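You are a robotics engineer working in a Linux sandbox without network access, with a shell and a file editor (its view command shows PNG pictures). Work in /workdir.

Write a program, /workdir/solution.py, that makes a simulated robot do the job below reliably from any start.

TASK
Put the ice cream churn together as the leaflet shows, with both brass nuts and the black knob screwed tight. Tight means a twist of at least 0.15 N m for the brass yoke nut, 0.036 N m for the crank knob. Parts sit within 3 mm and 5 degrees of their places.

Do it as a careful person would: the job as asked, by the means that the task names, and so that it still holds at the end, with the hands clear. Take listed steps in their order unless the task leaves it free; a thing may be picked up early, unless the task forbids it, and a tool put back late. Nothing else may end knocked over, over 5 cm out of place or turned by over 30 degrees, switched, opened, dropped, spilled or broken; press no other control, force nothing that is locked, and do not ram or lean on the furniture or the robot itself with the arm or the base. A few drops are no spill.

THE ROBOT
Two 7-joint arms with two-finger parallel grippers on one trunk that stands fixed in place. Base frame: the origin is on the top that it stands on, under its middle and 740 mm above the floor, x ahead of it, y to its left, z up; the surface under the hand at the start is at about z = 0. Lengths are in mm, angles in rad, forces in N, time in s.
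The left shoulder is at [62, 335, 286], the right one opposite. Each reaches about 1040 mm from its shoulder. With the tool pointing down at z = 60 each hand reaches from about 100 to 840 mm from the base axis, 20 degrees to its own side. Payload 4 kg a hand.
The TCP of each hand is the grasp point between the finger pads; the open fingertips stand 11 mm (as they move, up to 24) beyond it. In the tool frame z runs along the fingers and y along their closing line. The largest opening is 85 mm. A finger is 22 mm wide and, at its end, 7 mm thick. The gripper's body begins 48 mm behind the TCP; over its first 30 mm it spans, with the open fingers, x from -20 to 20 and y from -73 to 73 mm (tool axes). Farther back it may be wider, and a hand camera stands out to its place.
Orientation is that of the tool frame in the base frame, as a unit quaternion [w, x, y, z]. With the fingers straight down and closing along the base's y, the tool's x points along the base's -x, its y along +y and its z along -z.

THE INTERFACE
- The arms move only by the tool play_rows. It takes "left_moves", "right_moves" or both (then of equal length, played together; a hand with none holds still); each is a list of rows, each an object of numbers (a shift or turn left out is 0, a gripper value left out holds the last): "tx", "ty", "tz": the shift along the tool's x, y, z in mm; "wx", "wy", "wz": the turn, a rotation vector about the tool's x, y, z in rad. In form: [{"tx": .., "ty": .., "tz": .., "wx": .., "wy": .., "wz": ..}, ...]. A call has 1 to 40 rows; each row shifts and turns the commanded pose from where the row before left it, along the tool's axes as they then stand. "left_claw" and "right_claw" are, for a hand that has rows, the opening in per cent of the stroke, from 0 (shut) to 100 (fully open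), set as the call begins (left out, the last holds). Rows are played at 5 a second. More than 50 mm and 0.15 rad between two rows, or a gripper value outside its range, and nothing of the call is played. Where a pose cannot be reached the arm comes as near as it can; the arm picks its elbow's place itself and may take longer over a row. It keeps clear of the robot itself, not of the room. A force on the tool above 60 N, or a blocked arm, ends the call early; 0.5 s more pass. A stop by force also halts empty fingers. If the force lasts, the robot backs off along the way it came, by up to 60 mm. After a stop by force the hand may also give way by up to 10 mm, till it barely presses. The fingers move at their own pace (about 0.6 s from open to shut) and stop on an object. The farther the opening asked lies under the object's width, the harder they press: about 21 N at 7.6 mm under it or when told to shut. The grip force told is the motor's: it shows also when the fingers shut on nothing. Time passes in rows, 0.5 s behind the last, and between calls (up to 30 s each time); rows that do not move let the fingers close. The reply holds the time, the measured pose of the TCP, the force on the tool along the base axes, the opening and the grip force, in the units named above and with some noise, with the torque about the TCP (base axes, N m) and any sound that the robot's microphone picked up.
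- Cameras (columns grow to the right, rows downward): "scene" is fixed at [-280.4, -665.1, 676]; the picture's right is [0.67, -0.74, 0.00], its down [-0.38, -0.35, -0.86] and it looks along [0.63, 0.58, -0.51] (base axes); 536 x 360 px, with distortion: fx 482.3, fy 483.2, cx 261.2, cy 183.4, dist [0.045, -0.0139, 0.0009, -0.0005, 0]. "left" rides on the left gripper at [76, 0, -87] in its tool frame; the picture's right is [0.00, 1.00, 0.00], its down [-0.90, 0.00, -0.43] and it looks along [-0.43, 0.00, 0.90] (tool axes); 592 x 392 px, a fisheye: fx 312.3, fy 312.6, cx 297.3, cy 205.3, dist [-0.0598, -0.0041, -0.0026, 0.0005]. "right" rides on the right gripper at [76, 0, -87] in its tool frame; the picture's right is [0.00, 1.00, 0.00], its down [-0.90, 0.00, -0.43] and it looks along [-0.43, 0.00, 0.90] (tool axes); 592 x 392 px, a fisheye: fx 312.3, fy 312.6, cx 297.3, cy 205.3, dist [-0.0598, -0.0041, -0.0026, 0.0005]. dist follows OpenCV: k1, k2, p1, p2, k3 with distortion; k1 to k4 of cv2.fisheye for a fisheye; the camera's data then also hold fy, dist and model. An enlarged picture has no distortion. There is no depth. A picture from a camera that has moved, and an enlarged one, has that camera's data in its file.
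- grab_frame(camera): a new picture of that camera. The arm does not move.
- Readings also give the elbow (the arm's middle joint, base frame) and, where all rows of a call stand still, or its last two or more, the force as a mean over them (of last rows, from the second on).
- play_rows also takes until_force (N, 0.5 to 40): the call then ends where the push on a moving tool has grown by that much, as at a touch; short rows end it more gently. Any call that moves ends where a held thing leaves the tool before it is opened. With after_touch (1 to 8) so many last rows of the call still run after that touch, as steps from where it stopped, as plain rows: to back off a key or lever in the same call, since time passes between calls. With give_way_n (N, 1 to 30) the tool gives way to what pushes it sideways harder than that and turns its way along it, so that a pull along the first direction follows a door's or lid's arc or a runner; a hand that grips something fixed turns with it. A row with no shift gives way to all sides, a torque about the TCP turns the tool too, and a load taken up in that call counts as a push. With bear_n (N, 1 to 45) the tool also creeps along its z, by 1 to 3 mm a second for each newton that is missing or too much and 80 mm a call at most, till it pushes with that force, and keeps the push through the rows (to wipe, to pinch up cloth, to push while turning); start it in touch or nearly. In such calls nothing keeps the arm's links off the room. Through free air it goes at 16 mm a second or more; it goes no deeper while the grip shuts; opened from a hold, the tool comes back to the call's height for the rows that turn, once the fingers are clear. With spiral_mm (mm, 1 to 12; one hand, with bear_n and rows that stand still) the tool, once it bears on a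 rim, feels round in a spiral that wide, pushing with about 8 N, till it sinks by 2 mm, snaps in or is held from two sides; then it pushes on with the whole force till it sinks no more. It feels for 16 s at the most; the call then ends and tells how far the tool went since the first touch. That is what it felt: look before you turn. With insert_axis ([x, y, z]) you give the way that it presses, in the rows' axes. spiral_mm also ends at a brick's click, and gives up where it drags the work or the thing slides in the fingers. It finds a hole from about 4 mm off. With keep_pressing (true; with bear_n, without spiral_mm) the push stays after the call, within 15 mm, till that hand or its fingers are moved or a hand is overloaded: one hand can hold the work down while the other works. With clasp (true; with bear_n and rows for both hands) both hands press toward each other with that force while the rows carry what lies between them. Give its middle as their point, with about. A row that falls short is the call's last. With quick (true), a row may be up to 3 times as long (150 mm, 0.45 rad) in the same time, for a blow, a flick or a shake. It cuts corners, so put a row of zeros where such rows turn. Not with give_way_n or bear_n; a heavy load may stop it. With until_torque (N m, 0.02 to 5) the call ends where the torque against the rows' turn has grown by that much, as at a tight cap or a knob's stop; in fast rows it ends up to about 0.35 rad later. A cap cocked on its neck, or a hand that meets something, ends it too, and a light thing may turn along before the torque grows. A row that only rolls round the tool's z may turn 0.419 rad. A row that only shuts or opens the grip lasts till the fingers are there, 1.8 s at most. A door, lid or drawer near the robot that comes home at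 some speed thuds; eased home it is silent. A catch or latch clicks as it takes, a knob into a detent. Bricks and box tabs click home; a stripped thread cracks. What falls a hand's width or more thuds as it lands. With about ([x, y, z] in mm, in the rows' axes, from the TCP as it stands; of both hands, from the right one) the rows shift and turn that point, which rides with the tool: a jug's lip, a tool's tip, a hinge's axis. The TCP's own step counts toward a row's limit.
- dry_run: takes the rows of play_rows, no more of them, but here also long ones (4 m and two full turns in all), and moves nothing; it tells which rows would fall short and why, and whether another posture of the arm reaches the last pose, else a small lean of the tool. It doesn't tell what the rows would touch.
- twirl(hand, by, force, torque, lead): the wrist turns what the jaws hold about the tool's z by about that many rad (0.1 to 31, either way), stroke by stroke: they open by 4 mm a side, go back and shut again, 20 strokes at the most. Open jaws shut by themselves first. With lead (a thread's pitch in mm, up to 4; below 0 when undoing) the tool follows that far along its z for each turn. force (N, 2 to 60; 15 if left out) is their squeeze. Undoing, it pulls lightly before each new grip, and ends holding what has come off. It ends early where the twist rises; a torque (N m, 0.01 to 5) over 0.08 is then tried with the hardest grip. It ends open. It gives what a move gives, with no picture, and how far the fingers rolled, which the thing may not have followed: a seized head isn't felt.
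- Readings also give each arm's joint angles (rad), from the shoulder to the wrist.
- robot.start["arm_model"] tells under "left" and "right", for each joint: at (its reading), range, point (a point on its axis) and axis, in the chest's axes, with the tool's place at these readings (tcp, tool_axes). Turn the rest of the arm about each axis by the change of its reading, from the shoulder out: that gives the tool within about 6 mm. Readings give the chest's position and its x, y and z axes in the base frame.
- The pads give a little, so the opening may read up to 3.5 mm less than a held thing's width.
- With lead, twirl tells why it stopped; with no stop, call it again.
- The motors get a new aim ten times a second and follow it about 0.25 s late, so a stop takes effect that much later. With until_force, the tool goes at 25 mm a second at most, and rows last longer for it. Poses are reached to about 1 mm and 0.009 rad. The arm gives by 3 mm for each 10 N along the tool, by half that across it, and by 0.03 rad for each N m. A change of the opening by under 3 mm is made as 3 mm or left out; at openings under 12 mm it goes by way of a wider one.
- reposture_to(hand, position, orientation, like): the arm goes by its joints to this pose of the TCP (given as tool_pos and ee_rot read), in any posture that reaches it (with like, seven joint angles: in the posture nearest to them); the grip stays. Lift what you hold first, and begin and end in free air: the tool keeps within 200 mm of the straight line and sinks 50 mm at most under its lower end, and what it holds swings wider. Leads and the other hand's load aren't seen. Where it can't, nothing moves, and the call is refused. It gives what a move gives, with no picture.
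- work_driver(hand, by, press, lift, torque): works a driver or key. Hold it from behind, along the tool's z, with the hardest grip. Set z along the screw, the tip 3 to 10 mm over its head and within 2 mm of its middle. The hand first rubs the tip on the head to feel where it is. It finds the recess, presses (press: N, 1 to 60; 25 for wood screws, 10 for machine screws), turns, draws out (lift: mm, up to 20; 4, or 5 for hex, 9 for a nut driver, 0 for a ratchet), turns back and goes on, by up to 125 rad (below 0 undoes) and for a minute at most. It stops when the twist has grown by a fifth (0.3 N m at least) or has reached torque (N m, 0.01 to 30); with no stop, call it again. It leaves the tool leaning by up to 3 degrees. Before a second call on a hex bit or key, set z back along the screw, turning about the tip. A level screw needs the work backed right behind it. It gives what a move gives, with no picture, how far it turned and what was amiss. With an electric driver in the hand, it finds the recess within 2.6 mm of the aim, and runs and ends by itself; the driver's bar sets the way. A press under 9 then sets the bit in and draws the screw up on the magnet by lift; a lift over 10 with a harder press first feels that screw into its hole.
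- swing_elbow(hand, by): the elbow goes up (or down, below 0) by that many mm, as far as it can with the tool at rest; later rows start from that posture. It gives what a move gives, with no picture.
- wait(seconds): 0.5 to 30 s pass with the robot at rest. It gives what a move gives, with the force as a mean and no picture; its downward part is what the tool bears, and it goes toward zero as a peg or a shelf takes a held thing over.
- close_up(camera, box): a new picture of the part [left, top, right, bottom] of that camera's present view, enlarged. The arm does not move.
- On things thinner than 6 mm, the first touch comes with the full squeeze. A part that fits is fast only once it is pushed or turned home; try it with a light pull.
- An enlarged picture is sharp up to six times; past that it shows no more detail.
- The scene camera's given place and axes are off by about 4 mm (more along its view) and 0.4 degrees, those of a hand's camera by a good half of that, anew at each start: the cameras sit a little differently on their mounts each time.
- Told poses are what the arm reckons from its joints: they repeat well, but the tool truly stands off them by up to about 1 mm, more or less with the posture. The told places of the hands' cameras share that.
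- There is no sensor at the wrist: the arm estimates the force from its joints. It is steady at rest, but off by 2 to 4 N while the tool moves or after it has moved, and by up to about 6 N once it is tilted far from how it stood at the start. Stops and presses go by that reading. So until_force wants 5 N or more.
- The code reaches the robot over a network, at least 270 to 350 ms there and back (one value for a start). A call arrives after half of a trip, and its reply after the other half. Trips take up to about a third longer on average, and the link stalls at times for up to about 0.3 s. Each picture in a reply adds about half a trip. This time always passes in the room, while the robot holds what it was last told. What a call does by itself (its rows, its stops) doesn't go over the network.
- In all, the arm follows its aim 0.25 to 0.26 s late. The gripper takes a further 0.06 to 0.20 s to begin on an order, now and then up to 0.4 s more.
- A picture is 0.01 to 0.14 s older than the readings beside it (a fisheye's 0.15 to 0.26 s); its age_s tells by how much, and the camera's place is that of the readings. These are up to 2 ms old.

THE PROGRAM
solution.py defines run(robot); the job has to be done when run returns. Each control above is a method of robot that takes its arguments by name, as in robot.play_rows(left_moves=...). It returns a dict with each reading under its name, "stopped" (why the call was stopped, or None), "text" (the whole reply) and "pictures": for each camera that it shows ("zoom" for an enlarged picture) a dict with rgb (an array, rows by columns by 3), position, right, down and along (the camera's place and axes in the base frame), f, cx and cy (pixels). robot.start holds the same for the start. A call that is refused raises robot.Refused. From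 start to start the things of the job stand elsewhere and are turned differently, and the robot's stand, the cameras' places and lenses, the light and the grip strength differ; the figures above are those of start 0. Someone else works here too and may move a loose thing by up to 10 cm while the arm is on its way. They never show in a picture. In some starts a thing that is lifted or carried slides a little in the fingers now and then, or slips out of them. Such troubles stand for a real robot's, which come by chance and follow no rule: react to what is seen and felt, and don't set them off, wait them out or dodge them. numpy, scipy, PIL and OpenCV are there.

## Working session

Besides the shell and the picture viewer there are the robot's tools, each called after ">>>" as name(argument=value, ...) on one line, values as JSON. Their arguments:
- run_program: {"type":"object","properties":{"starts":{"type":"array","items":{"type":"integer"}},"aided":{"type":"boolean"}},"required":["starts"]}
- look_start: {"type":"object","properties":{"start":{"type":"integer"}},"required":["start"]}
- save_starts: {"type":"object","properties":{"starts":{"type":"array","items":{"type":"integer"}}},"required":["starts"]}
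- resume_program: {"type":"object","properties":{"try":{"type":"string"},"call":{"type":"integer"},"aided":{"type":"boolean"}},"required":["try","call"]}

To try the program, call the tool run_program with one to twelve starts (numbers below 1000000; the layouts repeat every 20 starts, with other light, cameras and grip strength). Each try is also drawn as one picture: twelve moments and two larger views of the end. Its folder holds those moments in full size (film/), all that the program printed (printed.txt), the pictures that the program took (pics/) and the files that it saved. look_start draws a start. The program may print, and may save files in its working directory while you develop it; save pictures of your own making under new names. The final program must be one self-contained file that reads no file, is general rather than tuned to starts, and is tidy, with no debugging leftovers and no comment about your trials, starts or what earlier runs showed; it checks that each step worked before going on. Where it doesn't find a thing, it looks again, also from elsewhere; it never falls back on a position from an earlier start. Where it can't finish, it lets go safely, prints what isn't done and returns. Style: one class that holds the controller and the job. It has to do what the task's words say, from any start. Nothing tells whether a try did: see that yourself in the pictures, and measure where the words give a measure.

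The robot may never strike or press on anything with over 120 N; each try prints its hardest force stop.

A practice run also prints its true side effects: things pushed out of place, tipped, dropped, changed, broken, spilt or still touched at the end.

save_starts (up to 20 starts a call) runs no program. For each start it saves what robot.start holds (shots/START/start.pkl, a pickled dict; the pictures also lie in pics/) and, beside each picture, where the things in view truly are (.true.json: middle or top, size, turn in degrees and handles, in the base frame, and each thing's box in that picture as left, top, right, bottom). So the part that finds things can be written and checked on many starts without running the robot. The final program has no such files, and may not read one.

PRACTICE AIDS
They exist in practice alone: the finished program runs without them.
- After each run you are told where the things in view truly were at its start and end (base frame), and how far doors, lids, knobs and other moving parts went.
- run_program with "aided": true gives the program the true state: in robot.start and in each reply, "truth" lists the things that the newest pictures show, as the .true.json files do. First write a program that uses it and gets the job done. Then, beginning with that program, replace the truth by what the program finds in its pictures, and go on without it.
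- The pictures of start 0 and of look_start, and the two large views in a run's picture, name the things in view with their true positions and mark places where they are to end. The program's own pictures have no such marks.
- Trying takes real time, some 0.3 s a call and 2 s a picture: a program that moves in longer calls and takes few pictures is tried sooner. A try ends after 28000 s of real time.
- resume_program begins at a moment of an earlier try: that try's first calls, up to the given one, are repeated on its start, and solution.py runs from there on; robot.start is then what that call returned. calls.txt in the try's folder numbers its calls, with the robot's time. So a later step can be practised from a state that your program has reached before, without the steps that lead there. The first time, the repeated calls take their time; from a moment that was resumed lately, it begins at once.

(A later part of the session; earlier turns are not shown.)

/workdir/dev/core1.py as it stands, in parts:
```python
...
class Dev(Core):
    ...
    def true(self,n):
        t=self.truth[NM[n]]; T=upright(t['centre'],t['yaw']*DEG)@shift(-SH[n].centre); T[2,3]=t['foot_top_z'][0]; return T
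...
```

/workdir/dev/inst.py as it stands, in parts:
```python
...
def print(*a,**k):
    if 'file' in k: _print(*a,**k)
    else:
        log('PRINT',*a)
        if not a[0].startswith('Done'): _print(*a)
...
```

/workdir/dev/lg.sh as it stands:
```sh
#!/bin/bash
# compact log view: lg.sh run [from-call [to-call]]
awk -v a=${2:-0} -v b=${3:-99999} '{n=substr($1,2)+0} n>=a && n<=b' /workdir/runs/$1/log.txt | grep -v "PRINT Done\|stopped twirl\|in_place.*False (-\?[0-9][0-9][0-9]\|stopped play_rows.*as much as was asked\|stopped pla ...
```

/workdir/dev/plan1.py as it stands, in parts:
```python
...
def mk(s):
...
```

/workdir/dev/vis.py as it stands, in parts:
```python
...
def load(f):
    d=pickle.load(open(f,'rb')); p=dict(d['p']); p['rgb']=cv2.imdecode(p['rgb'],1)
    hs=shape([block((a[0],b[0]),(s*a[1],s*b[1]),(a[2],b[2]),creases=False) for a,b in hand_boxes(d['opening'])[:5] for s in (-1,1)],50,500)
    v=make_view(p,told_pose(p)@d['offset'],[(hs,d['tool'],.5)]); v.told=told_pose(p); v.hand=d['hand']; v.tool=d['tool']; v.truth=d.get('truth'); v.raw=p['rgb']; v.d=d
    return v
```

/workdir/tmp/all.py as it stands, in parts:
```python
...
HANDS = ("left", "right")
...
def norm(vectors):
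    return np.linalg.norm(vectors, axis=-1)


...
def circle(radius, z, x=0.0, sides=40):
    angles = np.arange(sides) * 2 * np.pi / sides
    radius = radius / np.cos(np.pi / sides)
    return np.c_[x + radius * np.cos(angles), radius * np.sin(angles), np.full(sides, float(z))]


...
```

```bash
cd /workdir; W=260 dev/lg.sh 027_start1 | tail -42; cat dev/plan1.py; cat dev/env.py
```

```text
[437 733s]   reach NO PLAN
[437 733s]   !! spin_down no hand has room to turn there
[437 733s] PRINT Setback: no hand has room to turn there.
[437 733s] locate first nut
[443 743s]  reach NO PLAN
[455 757s]  measure -> first nut (128.4,-22.1,136.5 l0.0 h110) 0.62 err[-0.6 -0.  -0. ] t0 y89.0
[455 757s] in_place -> first nut True (-88.3,-0.1,136.5 l0.0 h91)
[455 757s] tighten_nut first nut
[455 757s]  spin_down first nut 52
[455 757s]   reach NO PLAN
[455 757s]   !! spin_down no hand has room to turn there
[455 757s] PRINT Setback: no hand has room to turn there.
[455 757s] locate first nut
[461 767s]  reach NO PLAN
[473 780s]  measure -> first nut (128.5,-22.2,136.2 l0.0 h111) 0.60 err[-0.5 -0.2 -0.3] t0 y89.0
[473 780s] in_place -> first nut True (-88.2,-0.3,136.2 l0.0 h92)
[473 780s] tighten_nut first nut
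[473 780s]  spin_down first nut 52
[473 780s]   reach NO PLAN
[473 780s]   !! spin_down no hand has room to turn there
[473 780s] PRINT Setback: no hand has room to turn there.
[473 780s] locate first nut
[479 790s]  reach NO PLAN
[491 804s]  measure -> first nut (128.5,-22.0,136.0 l0.0 h110) 0.55 err[-0.5 -0.  -0.5] t0 y89.0
[491 804s] in_place -> first nut True (-88.2,-0.3,136.0 l0.0 h91)
[491 804s] tighten_nut first nut
[491 804s]  spin_down first nut 52
[491 804s]   reach NO PLAN
[491 804s]   !! spin_down no hand has room to turn there
[491 804s] PRINT Setback: no hand has room to turn there.
[491 804s] locate first nut
[497 813s]  reach NO PLAN
[509 827s]  measure -> first nut (128.3,-21.8,136.3 l0.0 h109) 0.56 err[-0.7  0.2 -0.2] t0 y89.0
[509 827s] in_place -> first nut True (-88.3,-0.1,136.3 l0.0 h90)
[509 827s] tighten_nut first nut
[509 827s]  spin_down first nut 52
[509 827s]   reach NO PLAN
[509 827s]   !! spin_down no hand has room to turn there
[509 827s] PRINT Setback: no hand has room to turn there.
[509 827s] STEP 7 clear_hands ()
[509 827s] clear_hands
[512 834s] PRINT Not done: screw on the first nut; screw on the second nut; screw on the first nut; mount the crank; screw on the knob; set the crank across the yoke.
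exec(open('/workdir/dev/env.py').read())
class R: pass
def mk(s):
    r=R(); r.start=pickle.load(open(f'shots/{s}/start.pkl','rb')); b=ChurnBuilder(r)
    for n,p in pickle.load(open(f'tmp/poses{s}.pkl','rb')).items():
        t=b.things[n]
        if t.grips:
            if n in NUTS: p=upright(p[:3,3])
            if n=='can' and lean(p)>1 and p[0,2]<0: p=p@turn(X*np.pi,(0,0,54))
            foot=apply(p,t.body.corners)[:,2].min(); p=shift(0,0,(9 if foot>5.5 else 0)-foot)@p
        t.pose=p
    b.stud_sides={NUTS[0]:1,NUTS[1]:-1}
    return b
if __name__=='__main__':
  for s in sys.argv[1].split(','):
    b=mk(int(s)); out=[]
    for n in ORDER:
        t0=time.time(); c,p=next(b.pick_plans(n),(np.inf,None)); P=b.things[n].pose
        if p is None: out.append(f'{n} NONE {time.time()-t0:.0f}s')
        else: out.append(f"{n} {c:.1f}{p.hand[0]}"+(f" p{p.side.pitch/DEG:.0f}" if abs(p.side.pitch)>.01 else '')+('' if p.direct else f' STAGE el{np.arcsin(-p.goal[2,2])/DEG:.0f}')+(' narrow' if p.opening-p.grasp.site.width<10 else '')+(f' {time.time()-t0:.0f}s' if time.time()-t0>3 else '')+(f" tip{apply(p.grasp.tool,Z*fingertip(p.grasp.site.width))[2]:.1f}" if s=='0' else ''))
        b.things[n].pose=b.seat(n)[0]; b.mounted.append(n)
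        if n in NUTS: b.things[n].pose[2,3]=129.5
    c,p=next(b.holder_plans(b.things['knob'].pose[:3,3]),(np.inf,None))
    print(s,'; '.join(out),'| holder %.1f'%c,p and (p.hand,p.goal[:3,2].round(1),p.goal[2,0].round(1)))
import pickle,glob,sys,time,json,os
exec(compile(''.join(open(_f).read() for _f in sorted(glob.glob('/workdir/src/*.py'))),'/workdir/tmp/all.py','exec'))
open('/workdir/tmp/all.py','w').write(''.join(open(_f).read() for _f in sorted(glob.glob('/workdir/src/*.py'))))
exec(open('/workdir/dev/vis.py').read())
np.set_printoptions(precision=2,suppress=True,linewidth=170)
```

```bash
cd /workdir; ls runs/027_start3/film runs/027_start1/film; sed -n 130,150p runs/027_start3/calls.txt | cut -c1-220; python3 - <<'E'
import pickle
s=pickle.load(open('shots/3/start.pkl','rb'))
import json
for h in ('left','right'):
    m=s['arm_model'][h]; print(h, m['range'], m['at'], m['axis'])
E
```

```text
runs/027_start1/film:
00_0s.png
01_28s.png
02_68s.png
03_91s.png
04_123s.png
05_203s.png
06_258s.png
07_368s.png
08_456s.png
09_565s.png
10_773s.png
11_834s.png

runs/027_start3/film:
00_0s.png
01_26s.png
02_54s.png
03_73s.png
04_96s.png
05_121s.png
06_154s.png
07_211s.png
08_268s.png
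09_313s.png
10_385s.png
11_440s.png
130 229.7 s close_up
131 230.3 s close_up
132 230.9 s dry_run
133 234.1 s play_rows
134 235.2 s play_rows
135 236.5 s wait
136 236.8 s close_up
137 240.3 s dry_run
138 245.9 s play_rows
139 254.2 s play_rows
140 255.5 s wait
141 255.9 s close_up
142 257.1 s play_rows
143 259.0 s play_rows
144 260.9 s play_rows
145 261.4 s dry_run
146 261.8 s dry_run
147 262.2 s dry_run
148 262.6 s dry_run
149 263.0 s dry_run
150 263.3 s dry_run
left [[-3.05433, 3.05433], [-2.19911, 2.19911], [-3.05433, 3.05433], [0.03491, 2.53073], [-3.05433, 3.05433], [-2.04204, 2.04204], [-3.05433, 3.05433]] [1.96629, -0.52814, 1.40918, 1.57952, 0.52168, 1.64183, 2.59949] [[0.0, 0.0, -1.0], [0.9228, -0.3852, 0.0], [0.1941, 0.465, 0.8638], [0.4768, 0.7248, -0.4973], [0.8556, -0.5125, 0.0735], [0.5139, 0.8579, -0.0004], [0.0019, -0.0016, -1.0]]
right [[-3.05433, 3.05433], [-2.19911, 2.19911], [-3.05433, 3.05433], [0.03491, 2.53073], [-3.05433, 3.05433], [-2.04204, 2.04204], [-3.05433, 3.05433]] [0.77685, 0.32847, -0.01204, 1.33745, 0.00262, 1.47445, 2.35131] [[0.0, 0.0, 1.0], [-0.7011, 0.7131, 0.0], [-0.23, -0.2261, -0.9466], [-0.7091, 0.7051, 0.0039], [-0.7017, -0.7062, 0.0949], [-0.7093, 0.7049, 0.0013], [-0.0001, -0.0018, 1.0]]
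```

View /workdir/runs/027_start3/film.png

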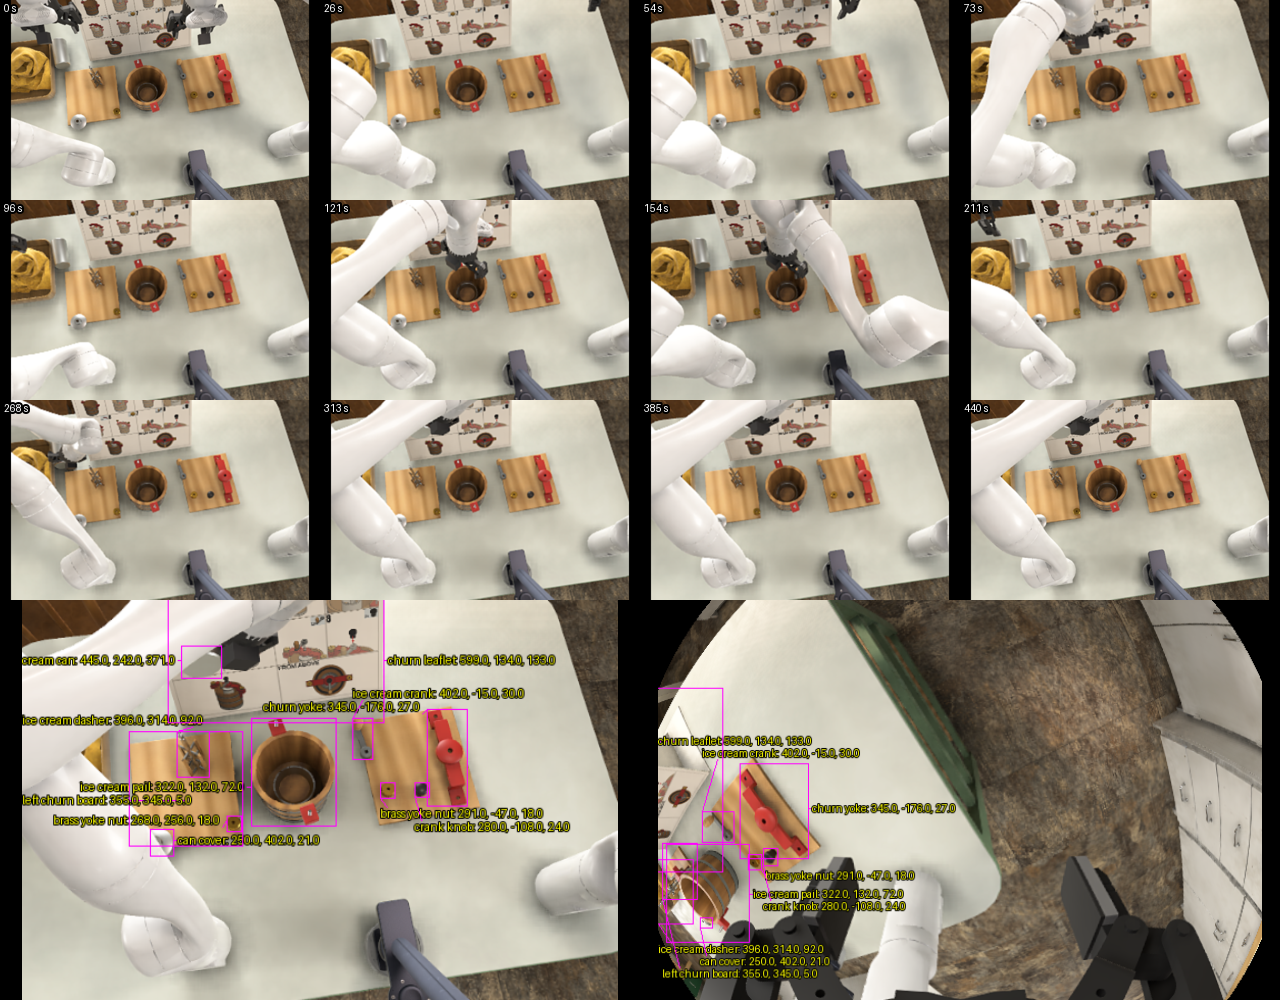

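```bash
cd /workdir; cat > dev/t_post.py <<'E'
exec(open('/workdir/dev/plan1.py').read().split("if __name__")[0])
for s in range(20):
    st=pickle.load(open(f'shots/{s}/start.pkl','rb'))
    print(s,[np.round(st[h+'_joint angles'],2).tolist() for h in HANDS])
b=mk(3); print(b.arms)
E
python3 dev/t_post.py; cat dev/build.sh; cat dev/sub.py
```

```text
0 [[0.48, 0.44, -0.25, 1.03, 0.11, 1.68, 2.45], [2.01, -0.67, 1.32, 1.67, 0.65, 1.65, 2.44]]
1 [[0.2, 0.12, -0.45, 1.52, 0.05, 1.52, 2.49], [-0.59, 0.6, -1.33, 1.46, 0.58, 1.53, 2.43]]
2 [[-0.94, 0.46, -1.44, 1.5, 0.45, 1.57, 2.66], [0.83, 0.35, 0.02, 1.18, -0.01, 1.61, 2.34]]
3 [[1.97, -0.53, 1.41, 1.58, 0.52, 1.64, 2.6], [0.78, 0.33, -0.01, 1.34, 0.0, 1.48, 2.35]]
4 [[0.54, 0.3, 0.93, 1.66, -0.25, 1.31, -2.72], [0.74, 0.33, -0.05, 1.5, 0.02, 1.31, 2.36]]
5 [[0.55, 0.43, 1.03, 1.41, -0.36, 1.5, -2.68], [0.0, 0.39, -0.69, 1.5, 0.25, 1.34, 2.42]]
6 [[2.2, -0.56, 1.33, 1.72, 0.55, 1.57, 2.23], [0.61, 0.29, -0.19, 1.42, 0.05, 1.44, 2.35]]
7 [[2.09, -0.47, 1.32, 1.65, 0.45, 1.61, 2.36], [-0.2, 0.33, -0.86, 1.48, 0.25, 1.45, 2.48]]
8 [[-0.25, 0.13, -0.6, 1.66, 0.08, 1.38, 2.79], [0.38, 0.19, -0.34, 1.48, 0.06, 1.48, 2.42]]
9 [[-0.14, 0.23, -0.66, 1.43, 0.14, 1.53, 2.62], [-0.26, 0.32, -0.93, 1.4, 0.26, 1.54, 2.48]]
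10 [[-0.65, 0.48, -1.25, 1.44, 0.46, 1.54, 2.57], [0.01, 0.39, -0.7, 1.48, 0.25, 1.36, 2.42]]
11 [[-0.58, 0.44, -1.36, 1.6, 0.44, 1.45, 2.33], [0.07, 0.39, -0.62, 1.51, 0.23, 1.32, 2.43]]
12 [[0.05, 0.02, -0.14, 1.66, 0.0, 1.46, 2.95], [0.04, 0.39, -0.68, 1.43, 0.24, 1.41, 2.42]]
13 [[2.29, -0.76, 1.23, 1.81, 0.71, 1.63, 2.02], [0.18, 0.14, -0.51, 1.49, 0.07, 1.53, 2.46]]
14 [[-0.5, 0.41, 0.33, 1.3, -0.13, 1.45, -2.32], [0.84, 0.4, -0.01, 1.19, 0.0, 1.56, 2.29]]
15 [[0.36, 0.18, -0.36, 1.41, 0.06, 1.56, 2.42], [-0.54, 0.46, -1.06, 1.5, 0.4, 1.41, 2.6]]
16 [[-0.44, 0.14, -0.83, 1.53, 0.1, 1.51, 2.75], [0.19, 0.12, -0.45, 1.54, 0.05, 1.5, 2.5]]
17 [[0.72, 0.22, 1.22, 1.77, -0.21, 1.3, -2.59], [0.76, 0.33, -0.03, 1.46, 0.01, 1.35, 2.35]]
18 [[-0.86, 0.67, -1.59, 1.61, 0.67, 1.55, 2.38], [-0.03, 0.35, -0.7, 1.49, 0.23, 1.38, 2.46]]
19 [[2.14, -0.58, 1.26, 1.71, 0.55, 1.62, 2.23], [0.29, 0.17, -0.42, 1.51, 0.07, 1.48, 2.43]]
{'left': namespace(shoulder=array([ 59.9, 330. , 285.8]), links=array([420.85, 314.35, 309.5 ]), senses=array([-1.,  1.,  1.,  1.,  1.,  1.,  1.]), limits=array([3.05, 2.2 , 3.05, 2.53, 3.05, 2.04, 3.05])), 'right': namespace(shoulder=array([  59.9, -330. ,  285.8]), links=array([420.76, 314.33, 309.5 ]), senses=array([ 1.,  1., -1.,  1., -1.,  1., -1.]), limits=array([3.05, 2.2 , 3.05, 2.53, 3.05, 2.04, 3.05]))}
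#!/bin/bash
cd /workdir; cat src/*.py "$@" > solution.py; python3 -m py_compile solution.py && wc -l solution.py
def sub(p,a,b,n=1):
    p='/workdir/src/'+p if '/' not in p else p
    s=open(p).read(); assert s.count(a)>=1,(p,a)
    assert n==0 or s.count(a)==1,('multiple',p,a)
    open(p,'w').write(s.replace(a,b))
def between_(p,a,b,new):
    "replace from start of a up to start of b"
    p='/workdir/src/'+p if '/' not in p else p
    s=open(p).read(); assert s.count(a)==1,(s.count(a),a); i=s.index(a); j=s.index(b,i+1) if b else len(s)
    open(p,'w').write(s[:i]+new+s[j:])
```

```bash
cd /workdir; python3 - <<'E'
import json,glob,numpy as np
for s in range(20):
    T={}
    for f in glob.glob(f'shots/{s}/pics/*.true.json')+glob.glob(f'shots/{s}/*.true.json'):
        t=json.load(open(f)); t=t['things'] if isinstance(t,dict) else t
        for x in t: T[x['name']]=x
    p=T['ice cream pail']; c=np.array(p['centre'][:2]); y=np.radians(p['yaw'])
    d=88*np.array([np.cos(y),np.sin(y)])
    print(s,c,p['yaw'],[(q.round(0).tolist(),round(np.linalg.norm(q))) for q in (c+d,c-d)], 'leaflet',T.get('churn leaflet',{}).get('centre'))
E
ls tmp | head -50; ls runs/027_start1 | head -60
```

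```text
0 [293. -42.] 21.0 [([375.0, -10.0], 375), ([211.0, -74.0], 223)] leaflet [565.0, -40.0, 133.0]
1 [212.   7.] -161.0 [([129.0, -22.0], 131), ([295.0, 36.0], 297)] leaflet [516.0, 10.0, 133.0]
2 [248. 109.] -30.0 [([324.0, 65.0], 331), ([172.0, 153.0], 230)] leaflet [489.0, 96.0, 133.0]
3 [322. 132.] 12.0 [([408.0, 150.0], 435), ([236.0, 114.0], 262)] leaflet [599.0, 134.0, 133.0]
4 [258.  95.] 167.0 [([172.0, 115.0], 207), ([344.0, 75.0], 352)] leaflet [567.0, 183.0, 133.0]
5 [305.  63.] 91.0 [([303.0, 151.0], 339), ([307.0, -25.0], 308)] leaflet [615.0, 60.0, 133.0]
6 [353.  65.] -177.0 [([265.0, 60.0], 272), ([441.0, 70.0], 446)] leaflet [615.0, 60.0, 133.0]
7 [366.  52.] -178.0 [([278.0, 49.0], 282), ([454.0, 55.0], 457)] leaflet [615.0, 60.0, 133.0]
8 [160.  55.] 84.0 [([169.0, 143.0], 221), ([151.0, -33.0], 154)] leaflet [502.0, 97.0, 133.0]
9 [279.  62.] 156.0 [([199.0, 98.0], 221), ([359.0, 26.0], 360)] leaflet [515.0, 60.0, 133.0]
10 [234. 101.] -95.0 [([226.0, 13.0], 227), ([242.0, 189.0], 307)] leaflet [561.0, 53.0, 133.0]
11 [330.  49.] -178.0 [([242.0, 46.0], 246), ([418.0, 52.0], 421)] leaflet [616.0, 81.0, 133.0]
12 [193.  87.] -9.0 [([280.0, 73.0], 289), ([106.0, 101.0], 146)] leaflet [515.0, 60.0, 133.0]
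13 [273.  49.] 9.0 [([360.0, 63.0], 365), ([186.0, 35.0], 189)] leaflet [522.0, 59.0, 133.0]
14 [173. 163.] -97.0 [([162.0, 76.0], 179), ([184.0, 250.0], 311)] leaflet [512.0, 203.0, 133.0]
15 [357. -30.] 22.0 [([439.0, 3.0], 439), ([275.0, -63.0], 283)] leaflet [615.0, -40.0, 133.0]
16 [273.  63.] -95.0 [([265.0, -25.0], 266), ([281.0, 151.0], 319)] leaflet [569.0, 45.0, 133.0]
17 [305. 135.] 173.0 [([218.0, 146.0], 262), ([392.0, 124.0], 412)] leaflet [620.0, 106.0, 133.0]
18 [270.  62.] 76.0 [([291.0, 147.0], 326), ([249.0, -23.0], 250)] leaflet [593.0, 91.0, 133.0]
19 [300.  68.] -95.0 [([292.0, -20.0], 293), ([308.0, 156.0], 345)] leaflet [610.0, 53.0, 133.0]
a.png
all.py
all_left_0.png
all_left_1.png
all_right_0.png
all_right_1.png
all_scene_0.png
all_scene_1.png
b.png
ims.pkl
mem.py
o1.txt
o2.txt
poses0.pkl
poses1.pkl
poses11.pkl
poses12.pkl
poses13.pkl
poses16.pkl
poses17.pkl
poses3.pkl
poses6.pkl
poses7.pkl
src_v1
t1.py
t2.py
v.png
calls.txt
ck_0110step_172.50_1746.7.pkl
ck_0139insert_247.80_823.0.pkl
ck_0157locate_280.00_502.3.pkl
ck_0176step_308.00_606.8.pkl
ck_0203insert_357.60_903.3.pkl
ck_0221locate_390.60_496.2.pkl
ck_0240step_419.50_607.7.pkl
ck_0267insert_457.10_654.6.pkl
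ck_0285locate_485.40_569.0.pkl
ck_0304step_515.00_607.7.pkl
ck_0333insert_571.50_1311.5.pkl
ck_0351locate_599.30_1677.5.pkl
ck_0370step_620.70_1752.6.pkl
ck_0400insert_675.60_215.8.pkl
ck_0418locate_702.70_431.9.pkl
ck_0437locate_733.40_597.8.pkl
ck_0455locate_756.90_597.8.pkl
ck_0473locate_780.20_597.7.pkl
ck_0491locate_803.60_598.7.pkl
ck_0509step_827.00_597.2.pkl
film
film.png
h0152.pkl
h0216.pkl
h0280.pkl
h0346.pkl
h0413.pkl
log.txt
o0131_mcan.jpg
o0150_scan0.jpg
o0152_hcan.jpg
o0176_mcan.jpg
o0195_mdasher.jpg
o0214_sdasher0.jpg
o0216_hdasher.jpg
o0240_mdasher.jpg
o0258_mcover.jpg
o0278_scover0.jpg
o0278_scover1.jpg
o0280_hcover.jpg
o0304_mcover.jpg
o0325_myoke.jpg
o0344_syoke0.jpg
o0344_syoke1.jpg
o0346_hyoke.jpg
o0370_myoke.jpg
o0388_mfirstnut.jpg
o0411_sfirstnut0.jpg
o0413_hfirstnut.jpg
o0437_mfirstnut.jpg
o0455_mfirstnut.jpg
o0473_mfirstnut.jpg
o0491_mfirstnut.jpg
o0509_mfirstnut.jpg
pics
printed.txt
solution.py
```

View /workdir/runs/027_start1/film.png

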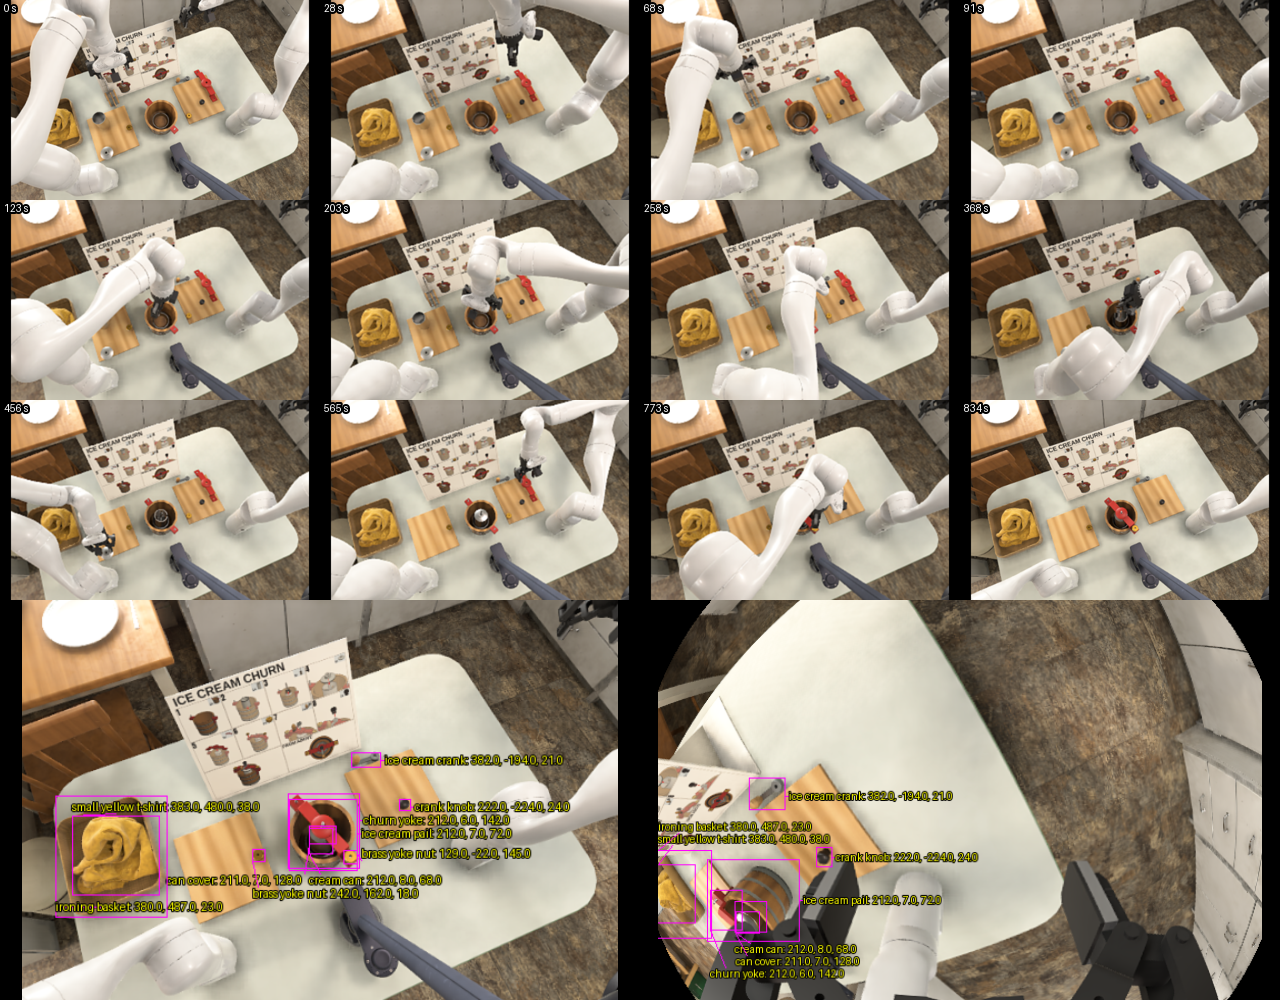

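```bash
cd /workdir; cat dev/vis.py | head -40; cat > tmp/t3.py <<'E'
exec(open('/workdir/dev/env.py').read())
ims=[]
for s in (0,1,5,8,12,14):
    st=pickle.load(open(f'shots/{s}/start.pkl','rb')); p=st['pictures']['scene']
    im=p['rgb'][:,:,::-1].copy(); im=cv2.resize(im,None,fx=1.3,fy=1.3)
    R=np.c_[p['right'],p['down'],p['along']]
    def pr(P):
        q=(np.array(P,float)-p['position'])@R
        return cv2.projectPoints(q[None],np.zeros(3),np.zeros(3),np.array([[p['f'],0,p['cx']],[0,p.get('fy',p['f']),p['cy']],[0,0,1]]),np.array(p['dist']))[0].ravel()*1.3
    for z in range(0,700,100):
        u,v=pr((0,0,z)); cv2.circle(im,(int(u),int(v)),3,(0,0,255),-1)
    print(s,p['position'])
    ims.append(im)
cv2.imwrite('tmp/a.png',np.vstack([np.hstack(ims[i:i+2]) for i in (0,2,4)]))
E
python3 tmp/t3.py
```

```text
def overlay(view,items,scale=1):
    im=np.clip(view.image[:,:,::-1],0,255).astype(np.uint8).copy()
    if scale!=1: im=cv2.resize(im,None,fx=scale,fy=scale,interpolation=cv2.INTER_CUBIC)
    for body,pose,bl in items:
        idx=visible_edges(body,pose,view,bl)
        if not len(idx): continue
        f=match_edges(body,pose,view,idx,0.3); ok=f.clear*np.exp(-.5*(f.gap/np.maximum(.3,f.pixel))**2)
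        for (u,v),o in zip((project(view,f.points)+.5)*scale-.5,ok):
            cv2.circle(im,(int(u*8),int(v*8)),9,(0,255,0) if o>.4 else (255,0,255),-1,cv2.LINE_AA,3)
    return im
def tile(ims,out,cols,size=None,flip=True,labels=None):
    o=[]
    for k,im in enumerate(ims):
        if flip: im=im[::-1,::-1].copy()
        if size: s=size/max(im.shape[:2]); im=cv2.resize(im,None,fx=s,fy=s,interpolation=cv2.INTER_AREA)
        if labels: cv2.putText(im,str(labels[k]),(4,16),0,.5,(255,0,0),2)
        o.append(im)
    H=max(i.shape[0] for i in o); W=max(i.shape[1] for i in o)
    o=[cv2.copyMakeBorder(i,0,H-i.shape[0],0,W-i.shape[1],0) for i in o]
    while len(o)%cols: o.append(o[0]*0)
    cv2.imwrite(out,np.vstack([np.hstack(o[i:i+cols]) for i in range(0,len(o),cols)]))
def load(f):
    d=pickle.load(open(f,'rb')); p=dict(d['p']); p['rgb']=cv2.imdecode(p['rgb'],1)
    hs=shape([block((a[0],b[0]),(s*a[1],s*b[1]),(a[2],b[2]),creases=False) for a,b in hand_boxes(d['opening'])[:5] for s in (-1,1)],50,500)
    v=make_view(p,told_pose(p)@d['offset'],[(hs,d['tool'],.5)]); v.told=told_pose(p); v.hand=d['hand']; v.tool=d['tool']; v.truth=d.get('truth'); v.raw=p['rgb']; v.d=d
    return v
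0 [-280.4 -665.1  676. ]
1 [ -26.7  125.1 1014. ]
5 [ -53.3 -300.8  910.3]
8 [-132.4 -214.6 1074.8]
12 [ -81.  -393.1  889.1]
14 [ -76.3  188.6 1178. ]
```

View /workdir/tmp/a.png

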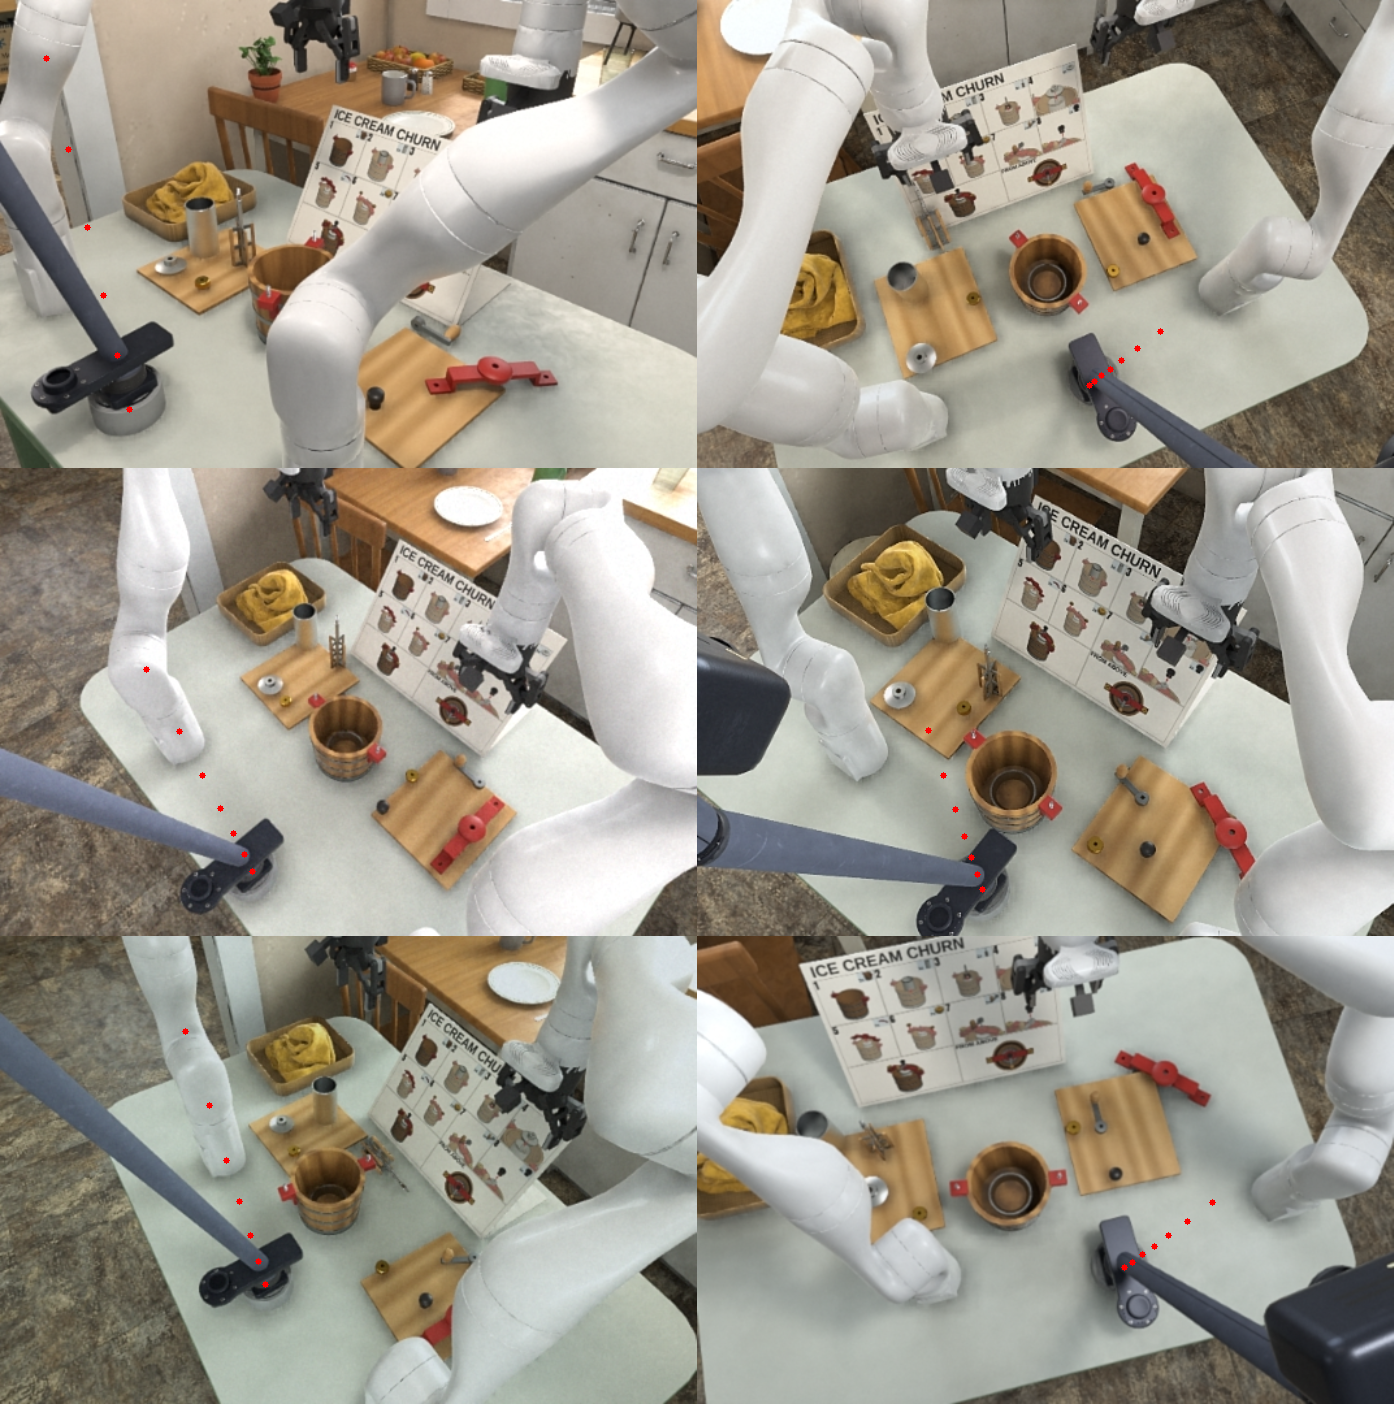

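```bash
cd /workdir; cat > tmp/t3.py <<'E'
exec(open('/workdir/dev/env.py').read())
ims=[]
for s in (0,1,5,8,12,14):
    st=pickle.load(open(f'shots/{s}/start.pkl','rb')); p=st['pictures']['scene']
    im=p['rgb'][:,:,::-1].copy(); K=2.4; im=cv2.resize(im,None,fx=K,fy=K)
    R=np.c_[p['right'],p['down'],p['along']]
    def pr(P):
        q=(np.array(P,float)-p['position'])@R
        return tuple((cv2.projectPoints(q[None],np.zeros(3),np.zeros(3),np.array([[p['f'],0,p['cx']],[0,p.get('fy',p['f']),p['cy']],[0,0,1]]),np.array(p['dist']))[0].ravel()*K).astype(int).tolist())
    for z in range(100,700,100):
        cv2.circle(im,pr((-0.27*(z-100),0,z)),3,(0,0,255),-1)
    C=[(85,32,100),(85,-32,100),(-115,-32,100),(-115,32,100)]
    for a,b in zip(C,C[1:]+C[:1]): cv2.line(im,pr(a),pr(b),(0,255,0),1)
    for c in circle(48,0,sides=24): cv2.circle(im,pr(c),1,(0,255,255),-1)
    u,v=pr((0,0,150)); im=cv2.copyMakeBorder(im,300,300,300,300,0)
    ims.append(im[v+80:v+520,u+80:u+520])
cv2.imwrite('tmp/a.png',np.vstack([np.hstack(ims[i:i+3]) for i in (0,3)]))
E
python3 tmp/t3.py
```

```text
(no output)
```

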